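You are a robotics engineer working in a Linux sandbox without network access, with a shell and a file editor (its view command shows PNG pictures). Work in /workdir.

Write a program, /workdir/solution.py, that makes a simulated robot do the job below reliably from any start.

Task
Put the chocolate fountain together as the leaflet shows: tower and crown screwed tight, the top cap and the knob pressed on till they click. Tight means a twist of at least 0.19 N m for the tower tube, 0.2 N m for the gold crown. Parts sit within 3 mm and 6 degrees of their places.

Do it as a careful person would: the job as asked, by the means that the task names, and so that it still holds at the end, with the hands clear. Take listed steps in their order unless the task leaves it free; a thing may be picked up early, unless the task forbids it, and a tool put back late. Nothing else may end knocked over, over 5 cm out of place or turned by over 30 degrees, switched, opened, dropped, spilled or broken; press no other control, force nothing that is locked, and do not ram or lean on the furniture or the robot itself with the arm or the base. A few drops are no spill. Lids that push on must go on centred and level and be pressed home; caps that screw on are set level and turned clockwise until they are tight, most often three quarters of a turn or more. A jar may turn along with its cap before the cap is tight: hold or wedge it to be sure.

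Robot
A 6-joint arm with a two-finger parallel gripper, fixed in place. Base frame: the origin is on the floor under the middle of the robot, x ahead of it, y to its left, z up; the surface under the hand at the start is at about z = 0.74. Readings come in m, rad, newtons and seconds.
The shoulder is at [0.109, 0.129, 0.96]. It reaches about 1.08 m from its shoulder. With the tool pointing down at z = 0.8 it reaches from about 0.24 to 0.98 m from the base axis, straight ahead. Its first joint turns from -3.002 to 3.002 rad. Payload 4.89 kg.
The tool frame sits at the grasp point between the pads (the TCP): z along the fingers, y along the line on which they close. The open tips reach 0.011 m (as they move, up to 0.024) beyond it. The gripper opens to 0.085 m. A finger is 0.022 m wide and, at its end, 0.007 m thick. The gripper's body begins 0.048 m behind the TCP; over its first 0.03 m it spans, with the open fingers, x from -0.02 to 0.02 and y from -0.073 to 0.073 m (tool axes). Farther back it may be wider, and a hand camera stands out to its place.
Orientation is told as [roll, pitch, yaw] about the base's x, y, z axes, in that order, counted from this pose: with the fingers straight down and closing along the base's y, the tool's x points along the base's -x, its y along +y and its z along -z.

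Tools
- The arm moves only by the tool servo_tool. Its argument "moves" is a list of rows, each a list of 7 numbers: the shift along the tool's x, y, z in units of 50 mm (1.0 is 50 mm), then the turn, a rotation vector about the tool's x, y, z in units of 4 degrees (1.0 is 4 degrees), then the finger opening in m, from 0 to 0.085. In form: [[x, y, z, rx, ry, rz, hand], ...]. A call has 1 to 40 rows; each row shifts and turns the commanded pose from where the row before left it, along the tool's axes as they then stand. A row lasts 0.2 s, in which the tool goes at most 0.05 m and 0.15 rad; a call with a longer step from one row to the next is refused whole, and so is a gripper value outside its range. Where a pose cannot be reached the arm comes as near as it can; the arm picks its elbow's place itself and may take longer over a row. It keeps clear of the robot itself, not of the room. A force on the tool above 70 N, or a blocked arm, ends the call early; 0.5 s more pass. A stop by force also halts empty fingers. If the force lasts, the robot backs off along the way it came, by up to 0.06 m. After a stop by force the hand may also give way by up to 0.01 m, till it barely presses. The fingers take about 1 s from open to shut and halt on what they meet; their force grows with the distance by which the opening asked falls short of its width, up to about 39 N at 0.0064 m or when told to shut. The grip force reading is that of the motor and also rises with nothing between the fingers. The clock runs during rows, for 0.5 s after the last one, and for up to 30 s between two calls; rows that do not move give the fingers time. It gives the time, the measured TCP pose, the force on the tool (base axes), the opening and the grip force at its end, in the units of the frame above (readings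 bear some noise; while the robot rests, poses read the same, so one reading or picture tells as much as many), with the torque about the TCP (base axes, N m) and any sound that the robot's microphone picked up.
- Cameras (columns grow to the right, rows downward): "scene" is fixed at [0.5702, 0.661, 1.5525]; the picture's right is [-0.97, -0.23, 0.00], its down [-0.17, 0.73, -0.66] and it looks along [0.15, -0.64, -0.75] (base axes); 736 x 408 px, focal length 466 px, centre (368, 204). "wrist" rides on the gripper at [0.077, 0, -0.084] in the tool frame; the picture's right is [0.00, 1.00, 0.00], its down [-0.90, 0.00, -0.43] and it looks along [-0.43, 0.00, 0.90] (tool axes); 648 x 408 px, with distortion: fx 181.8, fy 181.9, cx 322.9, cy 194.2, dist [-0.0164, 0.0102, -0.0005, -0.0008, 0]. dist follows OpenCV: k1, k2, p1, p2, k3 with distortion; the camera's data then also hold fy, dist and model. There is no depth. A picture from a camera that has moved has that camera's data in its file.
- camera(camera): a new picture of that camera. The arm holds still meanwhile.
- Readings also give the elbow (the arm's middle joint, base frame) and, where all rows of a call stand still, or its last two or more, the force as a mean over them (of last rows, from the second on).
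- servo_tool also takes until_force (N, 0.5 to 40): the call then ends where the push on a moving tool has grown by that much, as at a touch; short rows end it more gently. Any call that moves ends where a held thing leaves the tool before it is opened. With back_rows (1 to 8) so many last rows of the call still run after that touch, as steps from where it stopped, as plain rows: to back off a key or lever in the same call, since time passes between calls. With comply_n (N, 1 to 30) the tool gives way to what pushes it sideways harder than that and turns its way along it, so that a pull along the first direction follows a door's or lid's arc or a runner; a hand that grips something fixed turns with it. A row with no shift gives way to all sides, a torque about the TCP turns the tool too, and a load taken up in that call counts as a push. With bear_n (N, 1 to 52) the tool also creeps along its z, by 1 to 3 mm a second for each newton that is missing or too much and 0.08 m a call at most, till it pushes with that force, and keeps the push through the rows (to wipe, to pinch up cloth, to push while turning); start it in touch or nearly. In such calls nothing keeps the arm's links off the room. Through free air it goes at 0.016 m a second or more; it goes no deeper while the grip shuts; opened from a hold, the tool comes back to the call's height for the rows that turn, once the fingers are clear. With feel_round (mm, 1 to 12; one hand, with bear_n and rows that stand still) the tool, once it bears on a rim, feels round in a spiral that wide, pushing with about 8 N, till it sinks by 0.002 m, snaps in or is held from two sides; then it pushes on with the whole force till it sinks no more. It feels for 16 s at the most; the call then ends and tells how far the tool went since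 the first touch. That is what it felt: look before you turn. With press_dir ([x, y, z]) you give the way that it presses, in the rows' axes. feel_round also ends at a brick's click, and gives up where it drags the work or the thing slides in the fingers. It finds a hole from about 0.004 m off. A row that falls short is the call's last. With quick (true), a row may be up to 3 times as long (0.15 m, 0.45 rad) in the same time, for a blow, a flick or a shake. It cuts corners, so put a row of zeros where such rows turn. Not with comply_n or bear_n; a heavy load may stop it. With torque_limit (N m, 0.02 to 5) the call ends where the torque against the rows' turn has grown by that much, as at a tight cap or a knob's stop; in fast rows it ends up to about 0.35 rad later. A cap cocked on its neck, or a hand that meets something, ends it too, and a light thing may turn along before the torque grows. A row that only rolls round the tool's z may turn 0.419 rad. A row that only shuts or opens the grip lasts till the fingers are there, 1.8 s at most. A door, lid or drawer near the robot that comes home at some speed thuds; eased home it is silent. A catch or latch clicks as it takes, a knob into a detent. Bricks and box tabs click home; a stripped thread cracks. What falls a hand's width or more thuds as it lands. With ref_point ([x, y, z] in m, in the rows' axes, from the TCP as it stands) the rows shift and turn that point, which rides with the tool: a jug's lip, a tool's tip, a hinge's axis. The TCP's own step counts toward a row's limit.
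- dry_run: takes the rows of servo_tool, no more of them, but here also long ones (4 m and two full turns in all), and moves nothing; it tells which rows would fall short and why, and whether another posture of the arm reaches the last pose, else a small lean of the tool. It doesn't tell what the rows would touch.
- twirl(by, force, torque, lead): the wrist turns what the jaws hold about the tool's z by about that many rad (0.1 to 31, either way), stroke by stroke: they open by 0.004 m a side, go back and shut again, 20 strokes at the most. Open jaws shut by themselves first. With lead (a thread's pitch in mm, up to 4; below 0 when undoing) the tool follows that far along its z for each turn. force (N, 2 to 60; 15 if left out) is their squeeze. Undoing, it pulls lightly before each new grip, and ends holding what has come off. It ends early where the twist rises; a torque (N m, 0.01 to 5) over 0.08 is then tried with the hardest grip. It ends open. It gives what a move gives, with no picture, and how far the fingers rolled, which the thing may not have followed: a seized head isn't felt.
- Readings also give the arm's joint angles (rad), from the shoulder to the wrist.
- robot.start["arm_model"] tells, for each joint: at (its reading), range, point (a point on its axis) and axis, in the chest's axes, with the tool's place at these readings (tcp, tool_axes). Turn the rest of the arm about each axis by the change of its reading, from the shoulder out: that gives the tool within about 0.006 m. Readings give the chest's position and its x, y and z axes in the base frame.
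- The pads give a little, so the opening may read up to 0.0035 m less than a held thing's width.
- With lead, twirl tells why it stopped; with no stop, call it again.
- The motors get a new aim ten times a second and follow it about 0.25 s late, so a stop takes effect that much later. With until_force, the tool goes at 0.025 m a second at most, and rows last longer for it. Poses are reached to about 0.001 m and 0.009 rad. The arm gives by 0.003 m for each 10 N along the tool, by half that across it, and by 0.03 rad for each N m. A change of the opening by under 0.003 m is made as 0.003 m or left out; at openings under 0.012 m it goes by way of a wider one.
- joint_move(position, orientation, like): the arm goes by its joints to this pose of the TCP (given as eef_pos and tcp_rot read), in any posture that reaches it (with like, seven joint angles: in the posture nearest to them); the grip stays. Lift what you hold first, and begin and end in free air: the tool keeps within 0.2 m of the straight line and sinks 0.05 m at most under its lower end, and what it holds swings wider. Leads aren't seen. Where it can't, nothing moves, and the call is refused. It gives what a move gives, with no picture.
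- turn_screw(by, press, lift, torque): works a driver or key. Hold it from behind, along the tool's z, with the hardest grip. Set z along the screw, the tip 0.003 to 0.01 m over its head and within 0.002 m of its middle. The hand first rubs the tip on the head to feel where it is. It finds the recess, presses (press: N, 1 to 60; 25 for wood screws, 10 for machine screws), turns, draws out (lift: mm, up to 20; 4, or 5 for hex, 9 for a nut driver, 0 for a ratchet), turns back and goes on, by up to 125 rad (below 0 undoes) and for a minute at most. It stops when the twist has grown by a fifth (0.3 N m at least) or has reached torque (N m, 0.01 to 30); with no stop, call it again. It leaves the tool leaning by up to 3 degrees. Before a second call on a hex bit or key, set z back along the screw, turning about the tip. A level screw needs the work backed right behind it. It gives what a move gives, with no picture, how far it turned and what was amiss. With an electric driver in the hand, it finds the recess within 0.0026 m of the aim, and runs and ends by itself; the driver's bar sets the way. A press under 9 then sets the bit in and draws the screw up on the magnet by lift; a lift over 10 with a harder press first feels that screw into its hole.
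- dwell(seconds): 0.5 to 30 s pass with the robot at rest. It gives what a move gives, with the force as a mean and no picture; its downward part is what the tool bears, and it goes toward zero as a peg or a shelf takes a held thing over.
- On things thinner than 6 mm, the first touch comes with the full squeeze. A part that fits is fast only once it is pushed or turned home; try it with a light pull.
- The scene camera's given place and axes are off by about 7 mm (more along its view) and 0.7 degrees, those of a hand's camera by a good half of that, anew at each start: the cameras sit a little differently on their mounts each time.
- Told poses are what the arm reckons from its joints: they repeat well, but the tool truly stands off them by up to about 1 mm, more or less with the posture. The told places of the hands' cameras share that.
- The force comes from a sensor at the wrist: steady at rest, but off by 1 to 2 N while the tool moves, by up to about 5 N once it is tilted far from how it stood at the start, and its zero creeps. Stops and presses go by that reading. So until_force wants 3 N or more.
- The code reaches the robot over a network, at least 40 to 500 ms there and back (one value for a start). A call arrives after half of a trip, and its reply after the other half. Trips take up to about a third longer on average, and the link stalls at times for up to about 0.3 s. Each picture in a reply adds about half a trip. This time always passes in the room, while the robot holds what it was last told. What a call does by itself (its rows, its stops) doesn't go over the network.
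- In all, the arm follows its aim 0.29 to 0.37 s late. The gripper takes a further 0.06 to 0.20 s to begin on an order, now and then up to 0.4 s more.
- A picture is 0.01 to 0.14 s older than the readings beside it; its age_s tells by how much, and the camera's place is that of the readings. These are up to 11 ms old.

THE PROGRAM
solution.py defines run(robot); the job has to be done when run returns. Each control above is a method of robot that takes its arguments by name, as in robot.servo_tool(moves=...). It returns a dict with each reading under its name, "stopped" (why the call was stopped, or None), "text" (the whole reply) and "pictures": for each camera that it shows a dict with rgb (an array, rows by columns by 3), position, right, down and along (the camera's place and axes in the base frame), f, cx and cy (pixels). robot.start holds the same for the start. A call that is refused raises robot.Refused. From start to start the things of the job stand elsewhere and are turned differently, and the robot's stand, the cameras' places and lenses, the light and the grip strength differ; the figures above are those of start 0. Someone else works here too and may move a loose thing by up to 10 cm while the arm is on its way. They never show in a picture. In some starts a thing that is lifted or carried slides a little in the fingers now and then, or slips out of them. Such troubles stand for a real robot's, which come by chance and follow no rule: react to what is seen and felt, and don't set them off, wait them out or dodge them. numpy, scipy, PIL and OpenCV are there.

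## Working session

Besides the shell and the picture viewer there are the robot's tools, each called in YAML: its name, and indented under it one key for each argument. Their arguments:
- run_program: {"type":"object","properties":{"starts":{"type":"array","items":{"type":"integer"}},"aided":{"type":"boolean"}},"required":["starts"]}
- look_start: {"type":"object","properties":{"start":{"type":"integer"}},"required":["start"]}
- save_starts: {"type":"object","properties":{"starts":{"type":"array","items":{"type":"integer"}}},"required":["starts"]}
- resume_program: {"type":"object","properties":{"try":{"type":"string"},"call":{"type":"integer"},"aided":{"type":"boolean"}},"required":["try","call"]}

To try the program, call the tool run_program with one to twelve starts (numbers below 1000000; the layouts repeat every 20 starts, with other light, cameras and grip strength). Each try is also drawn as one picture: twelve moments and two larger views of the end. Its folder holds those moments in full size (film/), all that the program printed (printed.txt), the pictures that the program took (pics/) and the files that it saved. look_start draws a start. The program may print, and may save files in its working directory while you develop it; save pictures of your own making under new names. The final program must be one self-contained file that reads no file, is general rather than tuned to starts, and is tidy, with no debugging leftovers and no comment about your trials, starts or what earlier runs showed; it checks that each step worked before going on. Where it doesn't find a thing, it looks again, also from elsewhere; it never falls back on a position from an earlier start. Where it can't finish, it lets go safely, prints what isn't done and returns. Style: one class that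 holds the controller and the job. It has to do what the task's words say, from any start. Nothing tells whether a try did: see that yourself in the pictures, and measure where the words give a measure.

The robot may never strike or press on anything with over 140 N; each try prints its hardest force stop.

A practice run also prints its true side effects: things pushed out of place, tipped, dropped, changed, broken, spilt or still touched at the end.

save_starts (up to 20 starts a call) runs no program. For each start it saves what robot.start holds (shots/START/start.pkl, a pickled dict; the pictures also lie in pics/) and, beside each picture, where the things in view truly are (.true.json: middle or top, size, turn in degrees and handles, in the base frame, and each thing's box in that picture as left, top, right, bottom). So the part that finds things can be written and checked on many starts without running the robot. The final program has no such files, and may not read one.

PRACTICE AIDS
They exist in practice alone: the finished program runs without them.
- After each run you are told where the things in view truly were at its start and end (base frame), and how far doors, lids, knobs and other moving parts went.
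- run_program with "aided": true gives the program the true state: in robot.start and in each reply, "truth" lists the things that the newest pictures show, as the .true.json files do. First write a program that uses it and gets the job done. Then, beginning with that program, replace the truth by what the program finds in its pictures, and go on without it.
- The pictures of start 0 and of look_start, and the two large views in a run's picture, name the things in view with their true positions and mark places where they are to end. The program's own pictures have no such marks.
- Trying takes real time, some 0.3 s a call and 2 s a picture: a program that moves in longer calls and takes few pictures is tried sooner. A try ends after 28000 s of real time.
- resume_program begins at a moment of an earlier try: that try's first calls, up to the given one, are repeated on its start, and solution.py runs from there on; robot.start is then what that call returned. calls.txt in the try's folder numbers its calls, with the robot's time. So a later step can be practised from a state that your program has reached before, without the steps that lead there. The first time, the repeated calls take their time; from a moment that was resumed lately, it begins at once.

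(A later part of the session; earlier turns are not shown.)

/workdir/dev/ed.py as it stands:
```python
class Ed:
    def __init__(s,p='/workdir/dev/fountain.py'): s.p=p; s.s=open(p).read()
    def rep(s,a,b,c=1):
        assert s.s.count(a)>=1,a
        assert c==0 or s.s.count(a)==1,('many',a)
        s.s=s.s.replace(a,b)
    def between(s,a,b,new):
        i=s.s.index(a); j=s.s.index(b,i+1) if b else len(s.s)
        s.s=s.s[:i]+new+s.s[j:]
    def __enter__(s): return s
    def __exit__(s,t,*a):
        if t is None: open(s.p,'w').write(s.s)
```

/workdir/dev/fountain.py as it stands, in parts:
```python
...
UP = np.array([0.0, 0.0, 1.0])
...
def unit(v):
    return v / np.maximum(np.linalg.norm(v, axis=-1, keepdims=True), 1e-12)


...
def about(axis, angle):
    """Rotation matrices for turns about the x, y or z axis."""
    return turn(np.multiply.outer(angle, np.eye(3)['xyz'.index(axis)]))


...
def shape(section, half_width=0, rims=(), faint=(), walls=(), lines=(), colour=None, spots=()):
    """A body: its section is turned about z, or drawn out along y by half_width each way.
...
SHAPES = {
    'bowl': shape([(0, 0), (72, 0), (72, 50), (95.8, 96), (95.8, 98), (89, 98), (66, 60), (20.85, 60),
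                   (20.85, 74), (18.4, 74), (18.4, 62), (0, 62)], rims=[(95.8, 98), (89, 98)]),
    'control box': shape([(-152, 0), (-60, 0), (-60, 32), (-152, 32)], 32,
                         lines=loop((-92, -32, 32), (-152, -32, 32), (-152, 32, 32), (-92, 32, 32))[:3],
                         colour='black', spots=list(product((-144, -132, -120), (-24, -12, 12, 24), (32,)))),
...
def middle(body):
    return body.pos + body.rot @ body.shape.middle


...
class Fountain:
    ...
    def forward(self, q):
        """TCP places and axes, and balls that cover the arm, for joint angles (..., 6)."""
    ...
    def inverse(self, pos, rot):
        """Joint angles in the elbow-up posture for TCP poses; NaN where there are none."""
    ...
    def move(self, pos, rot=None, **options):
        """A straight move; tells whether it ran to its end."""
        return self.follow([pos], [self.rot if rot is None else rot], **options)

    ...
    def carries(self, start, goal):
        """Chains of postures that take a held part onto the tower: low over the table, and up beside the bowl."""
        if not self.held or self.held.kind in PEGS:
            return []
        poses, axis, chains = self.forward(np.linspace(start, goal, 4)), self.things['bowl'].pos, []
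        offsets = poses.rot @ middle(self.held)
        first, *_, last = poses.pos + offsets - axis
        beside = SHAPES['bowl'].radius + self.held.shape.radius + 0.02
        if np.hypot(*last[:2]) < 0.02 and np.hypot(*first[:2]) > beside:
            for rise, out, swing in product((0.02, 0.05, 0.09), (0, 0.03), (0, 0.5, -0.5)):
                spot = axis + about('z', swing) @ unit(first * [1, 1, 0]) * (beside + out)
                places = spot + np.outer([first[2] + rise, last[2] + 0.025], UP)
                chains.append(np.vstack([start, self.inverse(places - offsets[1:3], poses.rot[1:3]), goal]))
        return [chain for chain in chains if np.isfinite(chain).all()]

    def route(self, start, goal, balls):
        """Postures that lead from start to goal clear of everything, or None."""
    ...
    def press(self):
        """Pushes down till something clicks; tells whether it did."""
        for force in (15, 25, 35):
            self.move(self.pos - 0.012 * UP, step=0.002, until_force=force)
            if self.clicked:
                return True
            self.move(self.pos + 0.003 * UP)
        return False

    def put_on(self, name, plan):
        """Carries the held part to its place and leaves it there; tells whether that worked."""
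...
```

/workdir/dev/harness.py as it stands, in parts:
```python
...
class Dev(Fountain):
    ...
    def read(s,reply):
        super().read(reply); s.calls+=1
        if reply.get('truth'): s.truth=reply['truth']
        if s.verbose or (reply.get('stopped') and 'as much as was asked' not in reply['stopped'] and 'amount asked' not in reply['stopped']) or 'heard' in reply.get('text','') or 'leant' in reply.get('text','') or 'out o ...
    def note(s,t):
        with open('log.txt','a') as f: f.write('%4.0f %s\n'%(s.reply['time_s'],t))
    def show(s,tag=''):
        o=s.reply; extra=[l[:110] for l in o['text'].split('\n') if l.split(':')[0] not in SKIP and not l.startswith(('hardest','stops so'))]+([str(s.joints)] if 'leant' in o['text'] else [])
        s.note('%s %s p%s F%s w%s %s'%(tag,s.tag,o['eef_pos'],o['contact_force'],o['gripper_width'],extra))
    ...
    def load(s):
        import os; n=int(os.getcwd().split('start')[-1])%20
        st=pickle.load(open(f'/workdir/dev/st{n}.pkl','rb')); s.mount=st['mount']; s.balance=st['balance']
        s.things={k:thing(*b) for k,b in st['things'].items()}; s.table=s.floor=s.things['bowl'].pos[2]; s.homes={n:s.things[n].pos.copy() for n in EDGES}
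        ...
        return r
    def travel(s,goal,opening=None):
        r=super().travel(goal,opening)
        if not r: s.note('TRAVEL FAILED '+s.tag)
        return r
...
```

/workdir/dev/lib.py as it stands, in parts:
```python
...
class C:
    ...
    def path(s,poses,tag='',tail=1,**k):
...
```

```bash
cd /workdir; PYTHONPATH=dev python3 - <<'E'
from ed import Ed
with Ed() as e:
    e.rep("""            self.move(self.pos + 0.003 * UP)
        return False

    def put_on""","""            self.move(self.pos + 0.003 * UP)
        return self.clicked

    def put_on""")
    e.rep('''        """Chains of postures that take a held part onto the tower: low over the table, and up beside the bowl."""''',
          '''        """Chains of postures that keep a held part low over the table; for the tower, they rise beside the bowl."""''')
    e.rep("""        first, *_, last = poses.pos + offsets - axis
        beside = SHAPES['bowl'].radius + self.held.shape.radius + 0.02
        if np.hypot(*last[:2]) < 0.02 and np.hypot(*first[:2]) > beside:
            for rise, out, swing in product((0.02, 0.05, 0.09), (0, 0.03), (0, 0.5, -0.5)):
                spot = axis + about('z', swing) @ unit(first * [1, 1, 0]) * (beside + out)
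                places = spot + np.outer([first[2] + rise, last[2] + 0.025], UP)
                chains.append(np.vstack([start, self.inverse(places - offsets[1:3], poses.rot[1:3]), goal]))
        return [chain for chain in chains if np.isfinite(chain).all()]
""","""        first, *between, last = poses.pos + offsets - axis
        beside, vias = SHAPES['bowl'].radius + self.held.shape.radius + 0.02, []
        if np.hypot(*last[:2]) > 0.02:
            outward = unit(np.multiply(between, [1, 1, 0]))
            vias = [between + out * outward + rise * UP for rise, out in product((0, 0.02, 0.04), (0, 0.03, 0.06))]
        elif np.hypot(*first[:2]) > beside:
            for rise, out, swing in product((0.02, 0.05, 0.09), (0, 0.03), (0, 0.5, -0.5)):
                spot = about('z', swing) @ unit(first * [1, 1, 0]) * (beside + out)
                vias.append(spot + np.outer([first[2] + rise, last[2] + 0.025], UP))
        chains = [np.vstack([start, self.inverse(axis + via - offsets[1:3], poses.rot[1:3]), goal]) for via in vias]
        return [chain for chain in chains if np.isfinite(chain).all()]
""")
    e.rep("""        poses, axis, chains = self.forward(np.linspace(start, goal, 4)), self.things['bowl'].pos, []
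""","""        poses, axis = self.forward(np.linspace(start, goal, 4)), self.things['bowl'].pos
""")
E
sed -n '/def carries/,/def travel/p' dev/fountain.py; cat dev/sim.py | head -60
```

```text
    def carries(self, start, goal):
        """Chains of postures that keep a held part low over the table; for the tower, they rise beside the bowl."""
        if not self.held or self.held.kind in PEGS:
            return []
        poses, axis = self.forward(np.linspace(start, goal, 4)), self.things['bowl'].pos
        offsets = poses.rot @ middle(self.held)
        first, *between, last = poses.pos + offsets - axis
        beside, vias = SHAPES['bowl'].radius + self.held.shape.radius + 0.02, []
        if np.hypot(*last[:2]) > 0.02:
            outward = unit(np.multiply(between, [1, 1, 0]))
            vias = [between + out * outward + rise * UP for rise, out in product((0, 0.02, 0.04), (0, 0.03, 0.06))]
        elif np.hypot(*first[:2]) > beside:
            for rise, out, swing in product((0.02, 0.05, 0.09), (0, 0.03), (0, 0.5, -0.5)):
                spot = about('z', swing) @ unit(first * [1, 1, 0]) * (beside + out)
                vias.append(spot + np.outer([first[2] + rise, last[2] + 0.025], UP))
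        chains = [np.vstack([start, self.inverse(axis + via - offsets[1:3], poses.rot[1:3]), goal]) for via in vias]
        return [chain for chain in chains if np.isfinite(chain).all()]

    def route(self, start, goal, balls):
        """Postures that lead from start to goal clear of everything, or None."""
        plain, wild = self.detours(start, goal)
        ends = self.gaps(np.array([start, goal]), balls)
        for margin, growth, chains in ((0.012, 0.1, self.carries(start, goal)), (0.03, 0.15, plain),
                                       (0.012, 0.1, plain), (0.008, 0.04, [*plain, *wild])):
            for chain in chains:
                legs = [np.linspace(a, b, 1 + int(np.ceil(np.abs(b - a) @ [50, 45, 35, 16, 16, 8])))[1:]
                        for a, b in zip(chain, chain[1:])]
                path = np.vstack([start] + legs)
                if len(path) < 2 or not self.allowed(chain[1:] if self.allowed(start) else chain[2:]).all():
                    continue
                way = np.linalg.norm(self.forward(path).pos[:, None] - self.forward(path[[0, -1]]).pos, axis=2)
                needed = np.minimum(margin, (ends - 0.002 + growth * way).min(1))
                if (self.gaps(path[::4], balls) >= needed[::4]).all() and (self.gaps(path, balls) >= needed).all():
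                    return path
        return None

    def travel(self, goal, opening=None):
# kinematic stand-in for offline planning checks
import sys; sys.path.insert(0,'/workdir/dev')
from off import *
class Kin(Fake):
    def __init__(s,st):
        super().__init__(st); s.F=Fountain(s); s.t=0; s.rep=dict(s.start); s.p=s.F.pos.copy(); s.R=s.F.rot.copy(); s.w=0.085; s.log=[]
    def out(s):
        q=s.F.inverse(s.p,s.R)
        return dict(s.start,time_s=round(s.t,1),eef_pos=list(s.p),tcp_rot=list(Rotation.from_matrix(s.R@DOWNWARD).as_euler('xyz')),gripper_width=s.w,**{'joint angles':list(np.insert(q,2,0))})
    def servo_tool(s,moves,**k):
        for m in moves:
            m=np.array(m); assert np.linalg.norm(m[:3])<=1.0001 and (np.linalg.norm(m[3:6])*4*DEG<=0.15 or np.abs(m[:5]).max()<1e-9),m
            s.p=s.p+s.R@m[:3]*0.05; s.R=s.R@turn(m[3:6]*4*DEG); s.w=m[6]; s.t+=0.2
        s.t+=0.5
        return s.out()
    def camera(s,camera): return s.out()
```

```bash
cd /workdir; python3 - <<'E'
p='/workdir/dev/harness.py'; s=open(p).read()
s=s.replace("    def travel(s,goal","""    def route(s,a,b,balls):
        p=super().route(a,b,balls)
        if p is not None and s.held and s.held.kind=='knob':
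            f=s.forward(p); s.note('knobway top %.0f'%(((f.pos+f.rot@middle(s.held))[:,2].max()-s.table)*1e3))
        return p
    def travel(s,goal""",1)
open(p,'w').write(s)
E
cat solution.py
```

```text
import sys; sys.path.insert(0,'/workdir/dev')
from harness import run
```

run_program:
  starts: [224,225,226,227,228,229,230,231,232,233,234,235]
  aided: true

```text
start 224: the program ran to its end; ended at 709 s after 336 calls; force stops 0; side effects: none; picture: runs/051_start224/film.png
truly, at the start (base frame, m): fountain base middle [0.331, -0.678, 0.789], turned -133.0 degrees; auger middle [0.529, -0.614, 0.837], turned -132.0 degrees; pierced guard ring middle [0.452, -0.562, 0.761], turned -48.0 degrees; large fountain tier middle [0.653, -0.501, 0.763], turned -104.0 degrees; black spacer middle [0.409, -0.497, 0.759], turned -13.0 degrees; middle fountain tier middle [0.146, -0.983, 0.763], turned -77.0 degrees; black spacer middle [0.154, -0.731, 0.758], turned -109.0 degrees; small fountain tier middle [0.49, -0.393, 0.765], turned 164.0 degrees; tower tube middle [0.318, -0.911, 0.763], turned -69.0 degrees; gold crown middle [0.042, -0.832, 0.758], turned -136.0 degrees; white top cap middle [0.197, -0.869, 0.761], turned 123.0 degrees; red knob middle [0.108, -0.808, 0.757], turned -124.0 degrees; blue tier board middle [0.535, -0.518, 0.751], turned -132.0 degrees
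truly, at the end (base frame, m): fountain base middle [0.331, -0.678, 0.789], turned -133.0 degrees; auger middle [0.352, -0.698, 0.891], turned -133.0 degrees; pierced guard ring middle [0.354, -0.698, 0.815], turned -62.0 degrees; large fountain tier middle [0.354, -0.699, 0.863], turned -135.0 degrees; middle fountain tier middle [0.353, -0.698, 0.905], turned -55.0 degrees; small fountain tier middle [0.353, -0.698, 0.947], turned 140.0 degrees; gold crown middle [0.353, -0.698, 0.977], turned 62.0 degrees; white top cap middle [0.353, -0.698, 0.997], turned 139.0 degrees; red knob middle [0.259, -0.611, 0.78], turned -107.0 degrees; blue tier board middle [0.535, -0.518, 0.751], turned -132.0 degrees; fountain leaflet middle [0.544, -0.91, 0.873], turned -137.0 degrees; blue peg board middle [0.187, -0.86, 0.752], turned -135.0 degrees
done 11 t 708.8

start 225: the program ran to its end; ended at 708 s after 380 calls; force stops 0; side effects: none; picture: runs/051_start225/film.png
truly, at the start (base frame, m): fountain base middle [0.474, -0.615, 0.789], turned -135.0 degrees; auger middle [0.661, -0.563, 0.837], turned -137.0 degrees; pierced guard ring middle [0.612, -0.51, 0.761], turned -137.0 degrees; large fountain tier middle [0.787, -0.432, 0.765], turned -50.0 degrees; black spacer middle [0.51, -0.44, 0.756], turned -84.0 degrees; middle fountain tier middle [0.338, -0.899, 0.764], turned 129.0 degrees; black spacer middle [0.314, -0.646, 0.756], turned 19.0 degrees; small fountain tier middle [0.639, -0.349, 0.765], turned 104.0 degrees; tower tube middle [0.415, -0.788, 0.834], turned -135.0 degrees; gold crown middle [0.364, -0.737, 0.761], turned -135.0 degrees; white top cap middle [0.176, -0.796, 0.757], turned 152.0 degrees; red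 knob middle [0.258, -0.796, 0.757], turned -168.0 degrees
truly, at the end (base frame, m): fountain base middle [0.474, -0.615, 0.789], turned -135.0 degrees; large fountain tier middle [0.496, -0.636, 0.863], turned -74.0 degrees; middle fountain tier middle [0.495, -0.636, 0.905], turned 150.0 degrees; small fountain tier middle [0.495, -0.637, 0.947], turned 81.0 degrees; gold crown middle [0.495, -0.636, 0.977], turned 53.0 degrees; white top cap middle [0.495, -0.636, 0.997], turned -170.0 degrees; red knob middle [0.405, -0.546, 0.78], turned 75.0 degrees; blue peg board middle [0.328, -0.789, 0.752], turned -135.0 degrees; fountain leaflet middle [0.662, -0.844, 0.873], turned -134.0 degrees
The knob slipped out of the fingers.
done 11 t 707.3

start 226: the program ran to its end; ended at 652 s after 333 calls; force stops 0; side effects: none; picture: runs/051_start226/film.png
truly, at the start (base frame, m): fountain base middle [0.77, -0.1, 0.789], turned -90.0 degrees; auger middle [0.85, 0.061, 0.837], turned -90.0 degrees; pierced guard ring middle [0.778, 0.061, 0.761], turned -90.0 degrees; large fountain tier middle [0.865, 0.193, 0.765], turned 45.0 degrees; black spacer middle [0.922, 0.036, 0.756], turned -95.0 degrees; middle fountain tier middle [0.807, -0.425, 0.765], turned -92.0 degrees; black spacer middle [0.9, -0.246, 0.756], turned -117.0 degrees; small fountain tier middle [0.703, 0.18, 0.765], turned 37.0 degrees; tower tube middle [0.687, -0.269, 0.767], turned -113.0 degrees; gold crown middle [0.785, -0.248, 0.761], turned 86.0 degrees; white top cap middle [0.718, -0.338, 0.761], turned -91.0 degrees; red knob middle [0.687, -0.412, 0.757], turned -64.0 degrees
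truly, at the end (base frame, m): fountain base middle [0.77, -0.1, 0.789], turned -90.0 degrees; large fountain tier middle [0.801, -0.1, 0.863], turned 20.0 degrees; middle fountain tier middle [0.799, -0.1, 0.905], turned -72.0 degrees; small fountain tier middle [0.8, -0.1, 0.947], turned 12.0 degrees; gold crown middle [0.8, -0.1, 0.977], turned -94.0 degrees; white top cap middle [0.8, -0.1, 0.997], turned -69.0 degrees; red knob middle [0.672, -0.1, 0.78], turned -34.0 degrees; blue peg board middle [0.778, -0.334, 0.752], turned -91.0 degrees
done 11 t 651.3

start 227: the program ran to its end; ended at 652 s after 345 calls; force stops 0; side effects: none; picture: runs/051_start227/film.png
truly, at the start (base frame, m): fountain base middle [0.403, -0.615, 0.789], turned -135.0 degrees; auger middle [0.591, -0.544, 0.837], turned -130.0 degrees; pierced guard ring middle [0.536, -0.498, 0.761], turned -130.0 degrees; large fountain tier middle [0.681, -0.433, 0.765], turned 38.0 degrees; black spacer middle [0.429, -0.446, 0.756], turned -140.0 degrees; middle fountain tier middle [0.263, -0.851, 0.765], turned -135.0 degrees; black spacer middle [0.242, -0.642, 0.756], turned 140.0 degrees; small fountain tier middle [0.501, -0.357, 0.764], turned -12.0 degrees; tower tube middle [0.403, -0.761, 0.76], turned 40.0 degrees; gold crown middle [0.293, -0.737, 0.761], turned -135.0 degrees; white top cap middle [0.225, -0.759, 0.761], turned -12.0 degrees; red knob middle [0.141, -0.787, 0.757], turned 70.0 degrees
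truly, at the end (base frame, m): fountain base middle [0.403, -0.615, 0.789], turned -135.0 degrees; auger middle [0.424, -0.636, 0.891], turned -135.0 degrees; large fountain tier middle [0.425, -0.637, 0.863], turned 9.0 degrees; middle fountain tier middle [0.424, -0.637, 0.905], turned -119.0 degrees; small fountain tier middle [0.424, -0.636, 0.947], turned -26.0 degrees; gold crown middle [0.424, -0.636, 0.977], turned 47.0 degrees; white top cap middle [0.424, -0.636, 0.997], turned 2.0 degrees; red knob middle [0.334, -0.546, 0.78], turned 84.0 degrees; blue peg board middle [0.258, -0.789, 0.752], turned -135.0 degrees; fountain leaflet middle [0.594, -0.858, 0.873], turned -131.0 degrees
done 11 t 652.2

start 228: the program ran to its end; ended at 789 s after 352 calls; force stops 0; side effects: none; picture: runs/051_start228/film.png
truly, at the start (base frame, m): fountain base middle [0.489, -0.509, 0.789], turned -135.0 degrees; auger middle [0.691, -0.439, 0.837], turned -140.0 degrees; pierced guard ring middle [0.645, -0.384, 0.761], turned -140.0 degrees; large fountain tier middle [0.797, -0.342, 0.765], turned 43.0 degrees; black spacer middle [0.595, -0.333, 0.759], turned 89.0 degrees; middle fountain tier middle [0.301, -0.803, 0.762], turned -46.0 degrees; black spacer middle [0.353, -0.587, 0.759], turned -135.0 degrees; small fountain tier middle [0.681, -0.217, 0.765], turned -22.0 degrees; tower tube middle [0.528, -0.739, 0.759], turned -53.0 degrees; gold crown middle [0.401, -0.635, 0.761], turned -135.0 degrees; white top cap middle [0.298, -0.652, 0.761], turned 176.0 degrees; red knob middle [0.374, -0.73, 0.757], turned -54.0 degrees
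truly, at the end (base frame, m): fountain base middle [0.489, -0.508, 0.789], turned -135.0 degrees; auger middle [0.51, -0.53, 0.891], turned -135.0 degrees; pierced guard ring middle [0.509, -0.53, 0.815], turned -155.0 degrees; large fountain tier middle [0.51, -0.53, 0.863], turned 12.0 degrees; middle fountain tier middle [0.51, -0.53, 0.905], turned -25.0 degrees; small fountain tier middle [0.51, -0.53, 0.947], turned -54.0 degrees; gold crown middle [0.51, -0.529, 0.977], turned 52.0 degrees; white top cap middle [0.51, -0.529, 0.997], turned -161.0 degrees; red knob middle [0.42, -0.439, 0.78], turned -24.0 degrees; blue peg board middle [0.366, -0.687, 0.752], turned -135.0 degrees; fountain leaflet middle [0.689, -0.748, 0.873], turned -135.0 degrees
done 11 t 788.4

start 229: the program ran to its end; ended at 704 s after 336 calls; force stops 0; side effects: none; picture: runs/051_start229/film.png
truly, at the start (base frame, m): fountain base middle [0.449, -0.511, 0.789], turned -134.0 degrees; auger middle [0.609, -0.452, 0.837], turned -135.0 degrees; pierced guard ring middle [0.59, -0.333, 0.761], turned 160.0 degrees; large fountain tier middle [0.76, -0.302, 0.763], turned -53.0 degrees; black spacer middle [0.537, -0.261, 0.758], turned -159.0 degrees; middle fountain tier middle [0.299, -0.745, 0.765], turned -135.0 degrees; black spacer middle [0.147, -0.659, 0.756], turned -147.0 degrees; small fountain tier middle [0.646, -0.205, 0.763], turned -1.0 degrees; tower tube middle [0.407, -0.703, 0.767], turned -123.0 degrees; gold crown middle [0.328, -0.631, 0.761], turned -135.0 degrees; white top cap middle [0.23, -0.663, 0.761], turned 60.0 degrees; red knob middle [0.173, -0.715, 0.755], turned 89.0 degrees; blue peg board middle [0.293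, -0.683, 0.752], turned -135.0 degrees
truly, at the end (base frame, m): fountain base middle [0.449, -0.511, 0.789], turned -134.0 degrees; pierced guard ring middle [0.47, -0.531, 0.815], turned 124.0 degrees; large fountain tier middle [0.469, -0.532, 0.863], turned -83.0 degrees; middle fountain tier middle [0.47, -0.531, 0.905], turned -120.0 degrees; small fountain tier middle [0.47, -0.532, 0.947], turned -39.0 degrees; gold crown middle [0.47, -0.531, 0.977], turned 52.0 degrees; white top cap middle [0.47, -0.531, 0.997], turned 84.0 degrees; red knob middle [0.378, -0.443, 0.78], turned 139.0 degrees; blue tier board middle [0.619, -0.356, 0.751], turned -135.0 degrees; fountain leaflet middle [0.609, -0.752, 0.873], turned -142.0 degrees
done 11 t 703.8

start 230: the program ran to its end; ended at 696 s after 323 calls; force stops 0; side effects: none; picture: runs/051_start230/film.png
truly, at the start (base frame, m): fountain base middle [0.62, 0.343, 0.789], turned -43.0 degrees; auger middle [0.6, 0.544, 0.837], turned -43.0 degrees; pierced guard ring middle [0.551, 0.492, 0.761], turned -43.0 degrees; large fountain tier middle [0.446, 0.692, 0.763], turned -100.0 degrees; black spacer middle [0.497, 0.435, 0.759], turned 146.0 degrees; middle fountain tier middle [0.897, 0.212, 0.765], turned -177.0 degrees; black spacer middle [0.724, 0.21, 0.759], turned -45.0 degrees; small fountain tier middle [0.422, 0.508, 0.765], turned 51.0 degrees; tower tube middle [0.823, 0.309, 0.834], turned -45.0 degrees; gold crown middle [0.772, 0.258, 0.761], turned -45.0 degrees; white top cap middle [0.766, 0.144, 0.761], turned -19.0 degrees; red knob middle [0.837, 0.074, 0.753], turned -26.0 degrees; blue tier board middle [0.505, 0.552, 0.751], turned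 -43.0 degrees
truly, at the end (base frame, m): fountain base middle [0.62, 0.343, 0.789], turned -43.0 degrees; large fountain tier middle [0.64, 0.365, 0.863], turned -129.0 degrees; middle fountain tier middle [0.64, 0.364, 0.905], turned -161.0 degrees; small fountain tier middle [0.64, 0.364, 0.947], turned 29.0 degrees; gold crown middle [0.64, 0.365, 0.977], turned 136.0 degrees; white top cap middle [0.64, 0.365, 0.997], turned -2.0 degrees; red knob middle [0.552, 0.272, 0.78], turned -3.0 degrees; blue tier board middle [0.505, 0.552, 0.751], turned -43.0 degrees
done 11 t 695.4

start 231: the program ran to its end; ended at 955 s after 462 calls; force stops 0; side effects: none; picture: runs/051_start231/film.png
truly, at the start (base frame, m): fountain base middle [0.876, -0.253, 0.789], turned 92.0 degrees; auger middle [0.751, -0.427, 0.837], turned 89.0 degrees; pierced guard ring middle [0.874, -0.428, 0.761], turned 71.0 degrees; large fountain tier middle [0.698, -0.605, 0.762], turned -123.0 degrees; black spacer middle [0.692, -0.399, 0.756], turned 172.0 degrees; middle fountain tier middle [0.74, 0.005, 0.765], turned 91.0 degrees; black spacer middle [0.919, 0.049, 0.759], turned 78.0 degrees; small fountain tier middle [0.938, -0.532, 0.764], turned 3.0 degrees; tower tube middle [0.639, -0.113, 0.76], turned 2.0 degrees; gold crown middle [0.806, -0.095, 0.761], turned 84.0 degrees; white top cap middle [0.831, -0.014, 0.761], turned 62.0 degrees; red knob middle [0.83, 0.103, 0.749], turned -35.0 degrees; fountain leaflet middle [0.531, -0.253, 0.873], turned 94.0 degrees
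truly, at the end (base frame, m): fountain base middle [0.841, -0.233, 0.789], turned 97.0 degrees; large fountain tier middle [0.811, -0.237, 0.863], turned -95.0 degrees; middle fountain tier middle [0.812, -0.237, 0.905], turned 20.0 degrees; small fountain tier middle [0.812, -0.237, 0.947], turned 14.0 degrees; gold crown middle [0.811, -0.237, 0.977], turned -62.0 degrees; white top cap middle [0.811, -0.237, 0.997], turned 55.0 degrees; red knob middle [0.938, -0.221, 0.78], turned -140.0 degrees; fountain leaflet middle [0.533, -0.255, 0.873], turned 96.0 degrees; blue tier board middle [0.809, -0.503, 0.751], turned 89.0 degrees
The bowl is not back in its place.
done 11 t 954.4

start 232: the program ran to its end; ended at 593 s after 328 calls; force stops 0; side effects: none; picture: runs/051_start232/film.png
truly, at the start (base frame, m): fountain base middle [0.743, -0.086, 0.789], turned -92.0 degrees; auger middle [0.849, 0.093, 0.837], turned -85.0 degrees; pierced guard ring middle [0.778, 0.087, 0.761], turned -85.0 degrees; large fountain tier middle [0.854, 0.299, 0.762], turned 107.0 degrees; black spacer middle [0.706, 0.121, 0.759], turned 87.0 degrees; middle fountain tier middle [0.838, -0.365, 0.765], turned -91.0 degrees; black spacer middle [0.669, -0.428, 0.755], turned 43.0 degrees; small fountain tier middle [0.708, 0.221, 0.765], turned -47.0 degrees; tower tube middle [0.852, -0.263, 0.834], turned -91.0 degrees; gold crown middle [0.916, -0.242, 0.758], turned -12.0 degrees; white top cap middle [0.731, -0.327, 0.761], turned -91.0 degrees; red knob middle [0.864, -0.452, 0.749], turned -1.0 degrees; blue peg board middle [0.791, -0.324, 0.752], turned -91.0 degrees
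truly, at the end (base frame, m): fountain base middle [0.743, -0.086, 0.789], turned -92.0 degrees; pierced guard ring middle [0.773, -0.086, 0.815], turned -102.0 degrees; large fountain tier middle [0.773, -0.086, 0.863], turned 73.0 degrees; middle fountain tier middle [0.772, -0.086, 0.905], turned -80.0 degrees; small fountain tier middle [0.772, -0.086, 0.947], turned -73.0 degrees; gold crown middle [0.773, -0.086, 0.977], turned 165.0 degrees; white top cap middle [0.773, -0.086, 0.997], turned -70.0 degrees; red knob middle [0.645, -0.083, 0.78], turned 36.0 degrees; blue tier board middle [0.784, 0.163, 0.751], turned -85.0 degrees
done 11 t 592.7

start 233: the program ran to its end; ended at 637 s after 333 calls; force stops 0; side effects: none; picture: runs/051_start233/film.png
truly, at the start (base frame, m): fountain base middle [0.421, -0.693, 0.789], turned -137.0 degrees; auger middle [0.573, -0.629, 0.837], turned -135.0 degrees; pierced guard ring middle [0.539, -0.532, 0.761], turned 107.0 degrees; large fountain tier middle [0.716, -0.496, 0.763], turned -168.0 degrees; black spacer middle [0.45, -0.511, 0.759], turned 152.0 degrees; middle fountain tier middle [0.253, -0.968, 0.764], turned 172.0 degrees; black spacer middle [0.248, -0.722, 0.757], turned -111.0 degrees; small fountain tier middle [0.55, -0.375, 0.762], turned 135.0 degrees; tower tube middle [0.344, -0.858, 0.834], turned -135.0 degrees; gold crown middle [0.293, -0.808, 0.761], turned -135.0 degrees; white top cap middle [0.197, -0.826, 0.761], turned 48.0 degrees; red knob middle [0.125, -0.846, 0.757], turned 53.0 degrees; blue peg board middle [0.257, -0.86, 0.752], turned -135.0 degrees
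truly, at the end (base frame, m): fountain base middle [0.421, -0.693, 0.789], turned -137.0 degrees; large fountain tier middle [0.442, -0.715, 0.863], turned 166.0 degrees; middle fountain tier middle [0.441, -0.716, 0.905], turned -177.0 degrees; small fountain tier middle [0.441, -0.715, 0.947], turned 108.0 degrees; gold crown middle [0.441, -0.715, 0.977], turned 49.0 degrees; white top cap middle [0.441, -0.715, 0.997], turned 68.0 degrees; red knob middle [0.355, -0.621, 0.78], turned 72.0 degrees; blue peg board middle [0.257, -0.86, 0.752], turned -135.0 degrees
done 11 t 636.4

start 234: the program ran to its end; ended at 665 s after 341 calls; force stops 0; side effects: none; picture: runs/051_start234/film.png
truly, at the start (base frame, m): fountain base middle [0.491, -0.639, 0.789], turned -132.0 degrees; auger middle [0.676, -0.541, 0.837], turned -134.0 degrees; pierced guard ring middle [0.612, -0.505, 0.761], turned 35.0 degrees; large fountain tier middle [0.76, -0.454, 0.765], turned -56.0 degrees; black spacer middle [0.549, -0.393, 0.756], turned -115.0 degrees; middle fountain tier middle [0.288, -0.924, 0.763], turned -8.0 degrees; black spacer middle [0.291, -0.663, 0.756], turned -117.0 degrees; small fountain tier middle [0.679, -0.321, 0.765], turned 172.0 degrees; tower tube middle [0.24, -0.712, 0.765], turned 152.0 degrees; gold crown middle [0.37, -0.74, 0.761], turned -137.0 degrees; white top cap middle [0.331, -0.797, 0.761], turned -172.0 degrees; red knob middle [0.257, -0.806, 0.757], turned -50.0 degrees
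truly, at the end (base frame, m): fountain base middle [0.491, -0.639, 0.789], turned -132.0 degrees; large fountain tier middle [0.513, -0.658, 0.863], turned -84.0 degrees; middle fountain tier middle [0.513, -0.658, 0.905], turned 10.0 degrees; small fountain tier middle [0.513, -0.659, 0.947], turned 144.0 degrees; gold crown middle [0.514, -0.658, 0.977], turned 47.0 degrees; white top cap middle [0.514, -0.658, 0.997], turned -154.0 degrees; red knob middle [0.418, -0.573, 0.78], turned -39.0 degrees; blue peg board middle [0.333, -0.791, 0.752], turned -137.0 degrees
The crown slipped out of the fingers.
done 11 t 664.9

start 235: the program ran to its end; ended at 615 s after 351 calls; force stops 0; side effects: none; picture: runs/051_start235/film.png
truly, at the start (base frame, m): fountain base middle [0.46, -0.656, 0.789], turned -134.0 degrees; auger middle [0.631, -0.592, 0.837], turned -130.0 degrees; pierced guard ring middle [0.576, -0.545, 0.761], turned -130.0 degrees; large fountain tier middle [0.696, -0.496, 0.765], turned -130.0 degrees; black spacer middle [0.51, -0.447, 0.758], turned 58.0 degrees; middle fountain tier middle [0.256, -0.955, 0.763], turned 118.0 degrees; black spacer middle [0.302, -0.702, 0.759], turned 7.0 degrees; small fountain tier middle [0.58, -0.359, 0.764], turned 100.0 degrees; tower tube middle [0.421, -0.857, 0.765], turned -116.0 degrees; gold crown middle [0.328, -0.772, 0.761], turned -135.0 degrees; white top cap middle [0.144, -0.837, 0.754], turned -123.0 degrees; red knob middle [0.342, -0.872, 0.757], turned -81.0 degrees
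truly, at the end (base frame, m): fountain base middle [0.46, -0.656, 0.789], turned -134.0 degrees; large fountain tier middle [0.482, -0.678, 0.863], turned -153.0 degrees; middle fountain tier middle [0.482, -0.677, 0.905], turned 141.0 degrees; small fountain tier middle [0.482, -0.677, 0.947], turned 78.0 degrees; tower tube middle [0.481, -0.677, 0.888], turned 124.0 degrees; gold crown middle [0.481, -0.677, 0.977], turned 54.0 degrees; white top cap middle [0.481, -0.677, 0.997], turned -98.0 degrees; red knob middle [0.389, -0.588, 0.78], turned -73.0 degrees; blue peg board middle [0.293, -0.824, 0.752], turned -135.0 degrees; blue tier board middle [0.634, -0.496, 0.751], turned -130.0 degrees
done 11 t 615.4
```

```bash
cd /workdir; grep -h knobway runs/051*/log.txt | awk '{printf "%s ",$4}'; echo; python3 dev/scan.py 051 | grep -v knobway | cut -c1-210
```

```text
70 177 71 72 110 169 216 131 135 167 201 118 183 162 
== 051_start224
 146 kept 0.53 err [ 1.5  2.  -1.4] tilt 1.0/1 slid 0.53 x0.00 err [ 1.5  2.  -1.4] tilt 1.0/1 tube
 240 screwed True by 6.5 tube
 669 pin 0.40 [ 0.4 -2.9 -1. ]
== 051_start225
 243 guard short 11.2 poke [0. 0.]
 246 guard short 12.4 poke [1.6 0. ]
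 250 guard short 0.7 poke [0.8 1.4]
 605 > carry knob p[0.3375, -0.6339, 0.9168] F[-0.9, 0.5, 0.2] w0.0 ['heard: thud', 'stopped in row 8: the held thing left the tool; the commanded pose is now the measure
 605 SLIPPED knob at [-112. -109.  155.]
 642 picked lean -120 w 0.0260 fall 0 c15.7 PARKS slack 0 knob
 642 PARK knob
 666 KNOB v80 inspect S0.53 trust 1.40 err [ 0.3 -0.2  1.6] tilt 86.2/87
 686 picked lean 75 w 0.0264 fall 0 c7.5 slack 0 knob
== 051_start226
 110 TUBE v20 inspect S0.52 trust 1.72 err [ 0.3  1.4 -1.7] tilt 92.4/92
 591 kept 0.52 err [-0.4  1.7  0.2] tilt 0.5/1 slid 0.52 x0.00 err [-0.4  1.7  0.2] tilt 0.5/1 cap
== 051_start227
  survey tube 0.20  34.4 -42.6   0.9
== 051_start228
== 051_start229
 277 guard short 11.0 poke [0. 0.]
 281 guard short 11.5 poke [1.6 0. ]
 285 guard short 0.4 poke [0.8 1.4]
 660 pin 0.44 [ 1.  -0.3 -1.2]
== 051_start230
 683 knob short 4.6 poke [0. 0.]
== 051_start231
  96 auger short -2.1 poke [0. 0.]
 244 picked lean -15 w 0.0508 fall 0 c1.1 PARKS slack 0 guard
 244 PARK guard
 466 FOLLOW LEAFLET 0.44 [-6.2 18.8 -8.9]
 490 TOW leaflet by [ 0.025 -0.338  0.002] of [ 0.026 -0.338  0.   ] w 0.0029 F [0.7 1.9 0.2]
 496 FOLLOW LEAFLET 0.54 [ -4.1 -15.6   7.8]
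 505 TOW leaflet by [0.004 0.015 0.001] of [ 0.005  0.015 -0.   ] w 0.0029 F [-0.9 -2.4  5.2]
 513 FOLLOW LEAFLET 0.48 [ 2.7  7.9 -2.7]
 704 pin 0.40 [ 0.2 -0.6 -1.8]
 746 FOLLOW BASE 0.56 [ 0.1 -0.1  0. ]
 765 TOW bowl by [-0.077  0.024 -0.001] of [-0.076  0.025  0.   ] w 0.0065 F [14.6 -4.1  0.1]
 783 FOLLOW BASE 0.62 [2.2 0.5 0.1]
 808 kept 0.55 err [-0.4 -0.   1.7] tilt 0.3/1 slid 0.55 x0.00 err [-0.4 -0.   1.7] tilt 0.3/1 knob
 830 FOLLOW BASE 0.61 [ 0.  -0.1  0.1]
 846 TOW bowl by [ 0.01  -0.004 -0.002] of [ 0.074 -0.025  0.   ] w 0.0065 F [11.7 -2.8  0.5]
 863 FOLLOW BASE 0.61 [-0.2  1.3  0.1]
 877 TOW bowl by [ 0.019 -0.008 -0.002] of [ 0.064 -0.022  0.   ] w 0.0036 F [12.1 -1.2  0.1]
 894 FOLLOW BASE 0.61 [ 0.6  6.4 -0. ]
 911 TOW bowl by [ 0.011 -0.006 -0.002] of [ 0.044 -0.021  0.   ] w 0.0036 F [15.9 -5.6 -0.3]
 920 FOLLOW LEAFLET 0.52 [-2.3 -0.8 -2. ]
 944 TOW leaflet by [-0.021  0.319  0.   ] of [-0.019  0.319  0.   ] w 0.0029 F [ 0.1 -0.3 -0.2]
 951 FOLLOW LEAFLET 0.39 [-10.2   9.8  -4.8]
== 051_start232
== 051_start233
 127 kept 0.59 err [-1.   0.1  1.9] tilt 0.7/1 slid 0.59 x0.00 err [-1.   0.1  1.9] tilt 0.7/1 tube
 559 screwed True by 4.0 crown
== 051_start234
 136 kept 0.23 err [0.7 1.  5.1] tilt 1.7/0 slid 0.61 x0.97 err [ 0.5 -0.4 -0.3] tilt 0.6/0 tube
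 474 > pick crown p[0.3693, -0.74, 0.8312] F[-0.3, 0.3, -0.3] w0.0235 ['stopped in row 4: the held thing left the tool; the commanded pose is now the measured one']
 474 SLIPPED crown at [ -52. -156.   71.]
 583 screwed True by 3.3 crown
== 051_start235
 210 GUARD v25 inspect S0.78 trust 1.72 err [0.5 0.  1.6] tilt 1.0/0
 357 standoff -0.04 of 0.74 upper spacer
 357 NOT PICKED lean -7 w 0.0672 fall 0 c0.5 slack 0
 600 knob short 4.8 poke [0. 0.]
```

```bash
cd /workdir; awk '$2>744 && $2<915' runs/051_start231/calls.txt | tr '\n' ';' | sed 's/ s servo_tool//g'; echo; grep -h "TOW bowl" runs/0[34]*/log.txt | cut -c1-150; grep -l "TOW bowl" runs/0[34]*/log.txt; ls runs/051_start231/film; diff <(sed -n '/def tow/,/def helps/p' dev/fountain_v4.py) <(sed -n '/def tow/,/def helps/p' dev/fountain.py)
```

```text
370 746.4;371 746.5 s camera;372 753.8;373 755.5;374 758.3;375 759.8;376 761.4;377 765.2;378 767.4;379 769.0;380 774.3;381 774.5 s camera;382 777.8;383 777.9 s camera;384 783.0;385 783.2 s camera;386 792.6;387 792.8 s camera;388 794.1;389 795.8;390 796.7;391 797.7;392 798.6;393 800.1;394 802.9;395 807.7;396 807.9 s camera;397 808.9;398 811.1;399 813.3;400 814.5;401 816.0;402 818.4;403 818.7 s camera;404 820.8;405 821.0 s camera;406 824.3;407 824.4 s camera;408 829.5;409 829.7 s camera;410 837.0;411 838.7;412 841.4;413 843.0;414 844.5;415 845.8;416 847.5;417 849.1;418 854.5;419 854.6 s camera;420 857.9;421 858.1 s camera;422 863.2;423 863.4 s camera;424 867.3;425 869.0;426 872.0;427 873.5;428 875.1;429 876.8;430 878.6;431 880.1;432 885.2;433 885.4 s camera;434 888.7;435 888.8 s camera;436 894.0;437 894.1 s camera;438 901.8;439 903.7;440 906.5;441 908.0;442 909.5;443 910.8;444 913.0;445 914.5;
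 726 TOW bowl by [-0.072  0.022 -0.002] of [-0.076  0.025  0.   ] w 0.0063 F [15.1 -4.4  0.7]
 808 TOW bowl by [ 0.005 -0.002 -0.001] of [ 0.069 -0.023  0.   ] w 0.0059 F [15.3 -4.5 -0.3]
 840 TOW bowl by [ 0.004 -0.003 -0.001] of [ 0.064 -0.021  0.   ] w 0.0059 F [ 9.8 -5.5 -0.4]
 869 TOW bowl by [ 0.004 -0.004 -0.   ] of [ 0.06  -0.021  0.   ] w 0.0037 F [11.3 -8.4 -0.7]
 780 TOW bowl by [-0.072  0.022 -0.002] of [-0.076  0.024  0.   ] w 0.0059 F [13.7 -4.   0.3]
 881 TOW bowl by [ 0.005 -0.004 -0.001] of [ 0.069 -0.023  0.   ] w 0.0059 F [11.2 -6.   0. ]
 912 TOW bowl by [ 0.003 -0.003 -0.001] of [ 0.064 -0.022  0.   ] w 0.0037 F [ 8.6 -7.7 -0.1]
 941 TOW bowl by [ 0.003 -0.003 -0.   ] of [ 0.061 -0.021  0.   ] w 0.0037 F [ 7.8 -5.8  0.3]
 764 TOW bowl by [-0.072  0.022 -0.002] of [-0.076  0.025  0.   ] w 0.0064 F [17.8 -5.9 -1. ]
 854 TOW bowl by [ 0.008 -0.005 -0.002] of [ 0.069 -0.023  0.   ] w 0.0045 F [11.9 -3.6 -0.1]
 886 TOW bowl by [ 0.057 -0.019 -0.003] of [ 0.062 -0.021  0.   ] w 0.0038 F [-11.6   3.2  -2.7]
1054 TOW bowl by [-0.009  0.055  0.002] of [-0.01   0.061  0.   ] w 0.0053 F [  6.4 -18.6   6.8]
1085 TOW bowl by [-0.007  0.003  0.   ] of [-0.01   0.007  0.   ] w 0.0040 F [ 11.1 -13.2   1.3]
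1149 TOW bowl by [-0.017  0.039 -0.   ] of [-0.02   0.043  0.   ] w 0.0044 F [  8.2 -13.2   3.8]
1218 TOW bowl by [-0.008  0.033 -0.002] of [-0.008  0.034  0.   ] w 0.0048 F [ 0.7 -6.9 -0.5]
 796 TOW bowl by [-0.072  0.022 -0.001] of [-0.076  0.025  0.   ] w 0.0064 F [18.  -4.6 -0.5]
 891 TOW bowl by [ 0.065 -0.021 -0.003] of [ 0.069 -0.023  0.   ] w 0.0068 F [-13.3   4.1  -6.9]
 520 TOW bowl by [-0.03   0.069  0.   ] of [-0.031  0.074  0.   ] w 0.0037 F [  9.7 -15.4   5.4]
 790 TOW bowl by [ 0.002 -0.007 -0.001] of [ 0.025 -0.069  0.   ] w 0.0037 F [  5.4 -13.3  -0.9]
 821 TOW bowl by [ 0.002 -0.005 -0.001] of [ 0.023 -0.064  0.   ] w 0.0037 F [ 4.8 -9.9 -0.8]
 851 TOW bowl by [ 0.002 -0.006 -0.002] of [ 0.021 -0.06   0.   ] w 0.0041 F [ 5.  -9.5 -0.2]
 741 TOW bowl by [-0.071  0.022 -0.001] of [-0.076  0.025  0.   ] w 0.0068 F [14.7 -2.9  1. ]
 841 TOW bowl by [ 0.065 -0.023 -0.003] of [ 0.069 -0.024  0.   ] w 0.0040 F [-11.1   3.   -0.3]
runs/033_start11/log.txt
runs/033_start51/log.txt
runs/039_start71/log.txt
runs/043_start121/log.txt
runs/045_start151/log.txt
runs/046_start164/log.txt
runs/046_start171/log.txt
00_0s.png
01_25s.png
02_88s.png
03_117s.png
04_154s.png
05_224s.png
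06_279s.png
07_388s.png
08_490s.png
09_606s.png
10_863s.png
11_955s.png
15c15,16
<                     self.move(self.pos + shift, until_force=35)
---
>                     self.move(self.pos + 0.008 * unit(shift), step=0.004)
>                     self.move(pose[0] + shift, until_force=30)
```

```bash
cd /workdir; ls runs/051_start231/v0[89]*.pkl | tail -12; python3 - <<'E'
import pickle,glob
for f in sorted(glob.glob('/workdir/runs/051_start231/v0[7-9]*.pkl')):
    D=pickle.load(open(f,'rb')); print(f[-8:],D['time'],D['tag'],D['things']['bowl'][1].round(3))
E
cat > solution.py <<'E'
import sys; sys.path.insert(0,'/workdir/dev')
from harness import *
def run(robot):
    F=Dev(robot); F.verbose=True; F.opening=0.0; F.show('start')
    u=unit(np.array([0.074,-0.025,0])); 
    print(F.pos,F.force,F.torque,F.width,F.rot.round(2))
    F.move(F.pos+0.008*u,step=0.004); print(F.pos,F.force,F.torque,F.width)
    F.move(F.pos+0.066*u,until_force=30); print(F.pos,F.force,F.torque,F.width,F.reply['stopped'])
    for k in range(8):
        F.move(F.pos+0.008*u,step=0.004); print(F.pos,F.force,F.torque,F.width,F.reply['stopped'])
E
```

```text
runs/051_start231/v088.pkl
runs/051_start231/v089.pkl
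runs/051_start231/v090.pkl
runs/051_start231/v091.pkl
runs/051_start231/v092.pkl
runs/051_start231/v093.pkl
runs/051_start231/v094.pkl
runs/051_start231/v095.pkl
runs/051_start231/v096.pkl
runs/051_start231/v097.pkl
runs/051_start231/v098.pkl
runs/051_start231/v099.pkl
v070.pkl 658.5 locate cap [ 0.846 -0.254  0.741]
v071.pkl 661.6 pick cap [ 0.846 -0.254  0.741]
v072.pkl 675.0 carry cap [ 0.846 -0.254  0.741]
v073.pkl 685.0 confirm cap [ 0.846 -0.254  0.741]
v074.pkl 694.8 box [ 0.846 -0.254  0.741]
v075.pkl 704.5 box [ 0.846 -0.254  0.741]
v076.pkl 707.6 locate knob [ 0.846 -0.254  0.741]
v077.pkl 709.4 locate knob [ 0.846 -0.254  0.741]
v078.pkl 737.8 pick knob [ 0.846 -0.254  0.741]
v079.pkl 741.2 pick knob [ 0.846 -0.254  0.741]
v080.pkl 746.4 pick knob [ 0.846 -0.254  0.741]
v081.pkl 774.3 pick knob [ 0.769 -0.23   0.741]
v082.pkl 777.8 pick knob [ 0.769 -0.23   0.741]
v083.pkl 783.0 pick knob [ 0.769 -0.23   0.741]
v084.pkl 792.6 pick knob [ 0.772 -0.229  0.741]
v085.pkl 807.7 carry knob [ 0.772 -0.229  0.741]
v086.pkl 818.4 confirm knob [ 0.772 -0.229  0.741]
v087.pkl 820.8 confirm knob [ 0.772 -0.229  0.741]
v088.pkl 824.3 confirm knob [ 0.772 -0.229  0.741]
v089.pkl 829.5 confirm knob [ 0.772 -0.229  0.741]
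v090.pkl 854.5 confirm knob [ 0.782 -0.233  0.741]
v091.pkl 857.9 confirm knob [ 0.782 -0.233  0.741]
v092.pkl 863.2 confirm knob [ 0.782 -0.233  0.741]
v093.pkl 885.2 confirm knob [ 0.801 -0.24   0.741]
v094.pkl 888.7 confirm knob [ 0.801 -0.24   0.741]
v095.pkl 894.0 confirm knob [ 0.801 -0.24   0.741]
v096.pkl 918.3 confirm knob [ 0.813 -0.239  0.741]
v097.pkl 920.3 confirm knob [ 0.813 -0.239  0.741]
v098.pkl 948.9 confirm knob [ 0.813 -0.239  0.741]
v099.pkl 950.9 confirm knob [ 0.813 -0.239  0.741]
```

resume_program:
  try: "051_start231"
  call: 413
  aided: true

```text
start 231: the program ran to its end; ended at 859 s after 10 calls; force stops 0; side effects: fo base is still touched; picture: runs/052_start231/film.png
truly, at the start (base frame, m): fountain base middle [0.876, -0.253, 0.789], turned 92.0 degrees; auger middle [0.751, -0.427, 0.837], turned 89.0 degrees; pierced guard ring middle [0.874, -0.428, 0.761], turned 71.0 degrees; large fountain tier middle [0.698, -0.605, 0.762], turned -123.0 degrees; black spacer middle [0.692, -0.399, 0.756], turned 172.0 degrees; middle fountain tier middle [0.74, 0.005, 0.765], turned 91.0 degrees; black spacer middle [0.919, 0.049, 0.759], turned 78.0 degrees; small fountain tier middle [0.938, -0.532, 0.764], turned 3.0 degrees; tower tube middle [0.639, -0.113, 0.76], turned 2.0 degrees; gold crown middle [0.806, -0.095, 0.761], turned 84.0 degrees; white top cap middle [0.831, -0.014, 0.761], turned 62.0 degrees; red knob middle [0.83, 0.103, 0.749], turned -35.0 degrees; fountain leaflet middle [0.531, -0.253, 0.873], turned 94.0 degrees
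truly, at the end (base frame, m): fountain base middle [0.872, -0.25, 0.789], turned 93.0 degrees; pierced guard ring middle [0.843, -0.252, 0.815], turned 73.0 degrees; large fountain tier middle [0.842, -0.252, 0.863], turned -100.0 degrees; black spacer middle [0.843, -0.251, 0.891], turned 74.0 degrees; middle fountain tier middle [0.843, -0.251, 0.905], turned 16.0 degrees; black spacer middle [0.842, -0.251, 0.933], turned 55.0 degrees; small fountain tier middle [0.842, -0.252, 0.947], turned 10.0 degrees; gold crown middle [0.842, -0.251, 0.977], turned -66.0 degrees; white top cap middle [0.842, -0.251, 0.997], turned 51.0 degrees; red knob middle [0.97, -0.245, 0.78], turned -144.0 degrees; blue peg board middle [0.81, -0.024, 0.752], turned 90.0 degrees; blue tier board middle [0.809, -0.503, 0.751], turned 89.0 degrees; fountain leaflet middle [0.556, -0.574, 0.873], turned 96.0 degrees
[ 0.6854 -0.2061  0.8325] [-1.4  1.8  0.1] [ 0.44  0.89 -0.18] 0.0065 [[ 0.27  0.86  0.43]
 [ 0.96 -0.24 -0.11]
 [ 0.01  0.44 -0.9 ]]
[ 0.6889 -0.2084  0.8318] [-15.3   1.3   0.2] [0.49 0.94 0.02] 0.0065
[ 0.7036 -0.2122  0.8314] [12.8 -3.1 -0.2] [ 0.04  0.37 -0.08] 0.0065 stopped in row 2: the force on the tool changed by as much as was asked; the commanded pose now lies on the row's line, as far along as the tool got
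[ 0.7037 -0.2122  0.8315] [-14.5   5.3  -0.3] [ 0.04  0.21 -0.05] 0.0065 None
[ 0.7101 -0.215   0.8309] [-18.9   5.8  -0.2] [ 0.11 -0.05  0.15] 0.0065 None
[ 0.7171 -0.2172  0.8308] [-18.1   4.2   0.5] [0.18 0.12 0.22] 0.0065 None
[ 0.7254 -0.2198  0.8305] [-18.5   4.2   0.1] [0.29 0.04 0.32] 0.0065 None
[ 0.7355 -0.2235  0.8304] [-12.6   2.7  -0.3] [ 0.31 -0.11  0.41] 0.0065 None
[ 0.743  -0.2258  0.8302] [-9.9  4.5 -0.1] [-0.12 -0.05  0.29] 0.0065 None
[ 0.7508 -0.2288  0.8302] [-11.7   3.6  -0.2] [ 0.09 -0.03  0.27] 0.0065 None
[ 0.7566 -0.2313  0.8304] [-16.1   6.2   0.5] [-0.16  0.02  0.15] 0.0065 None
```

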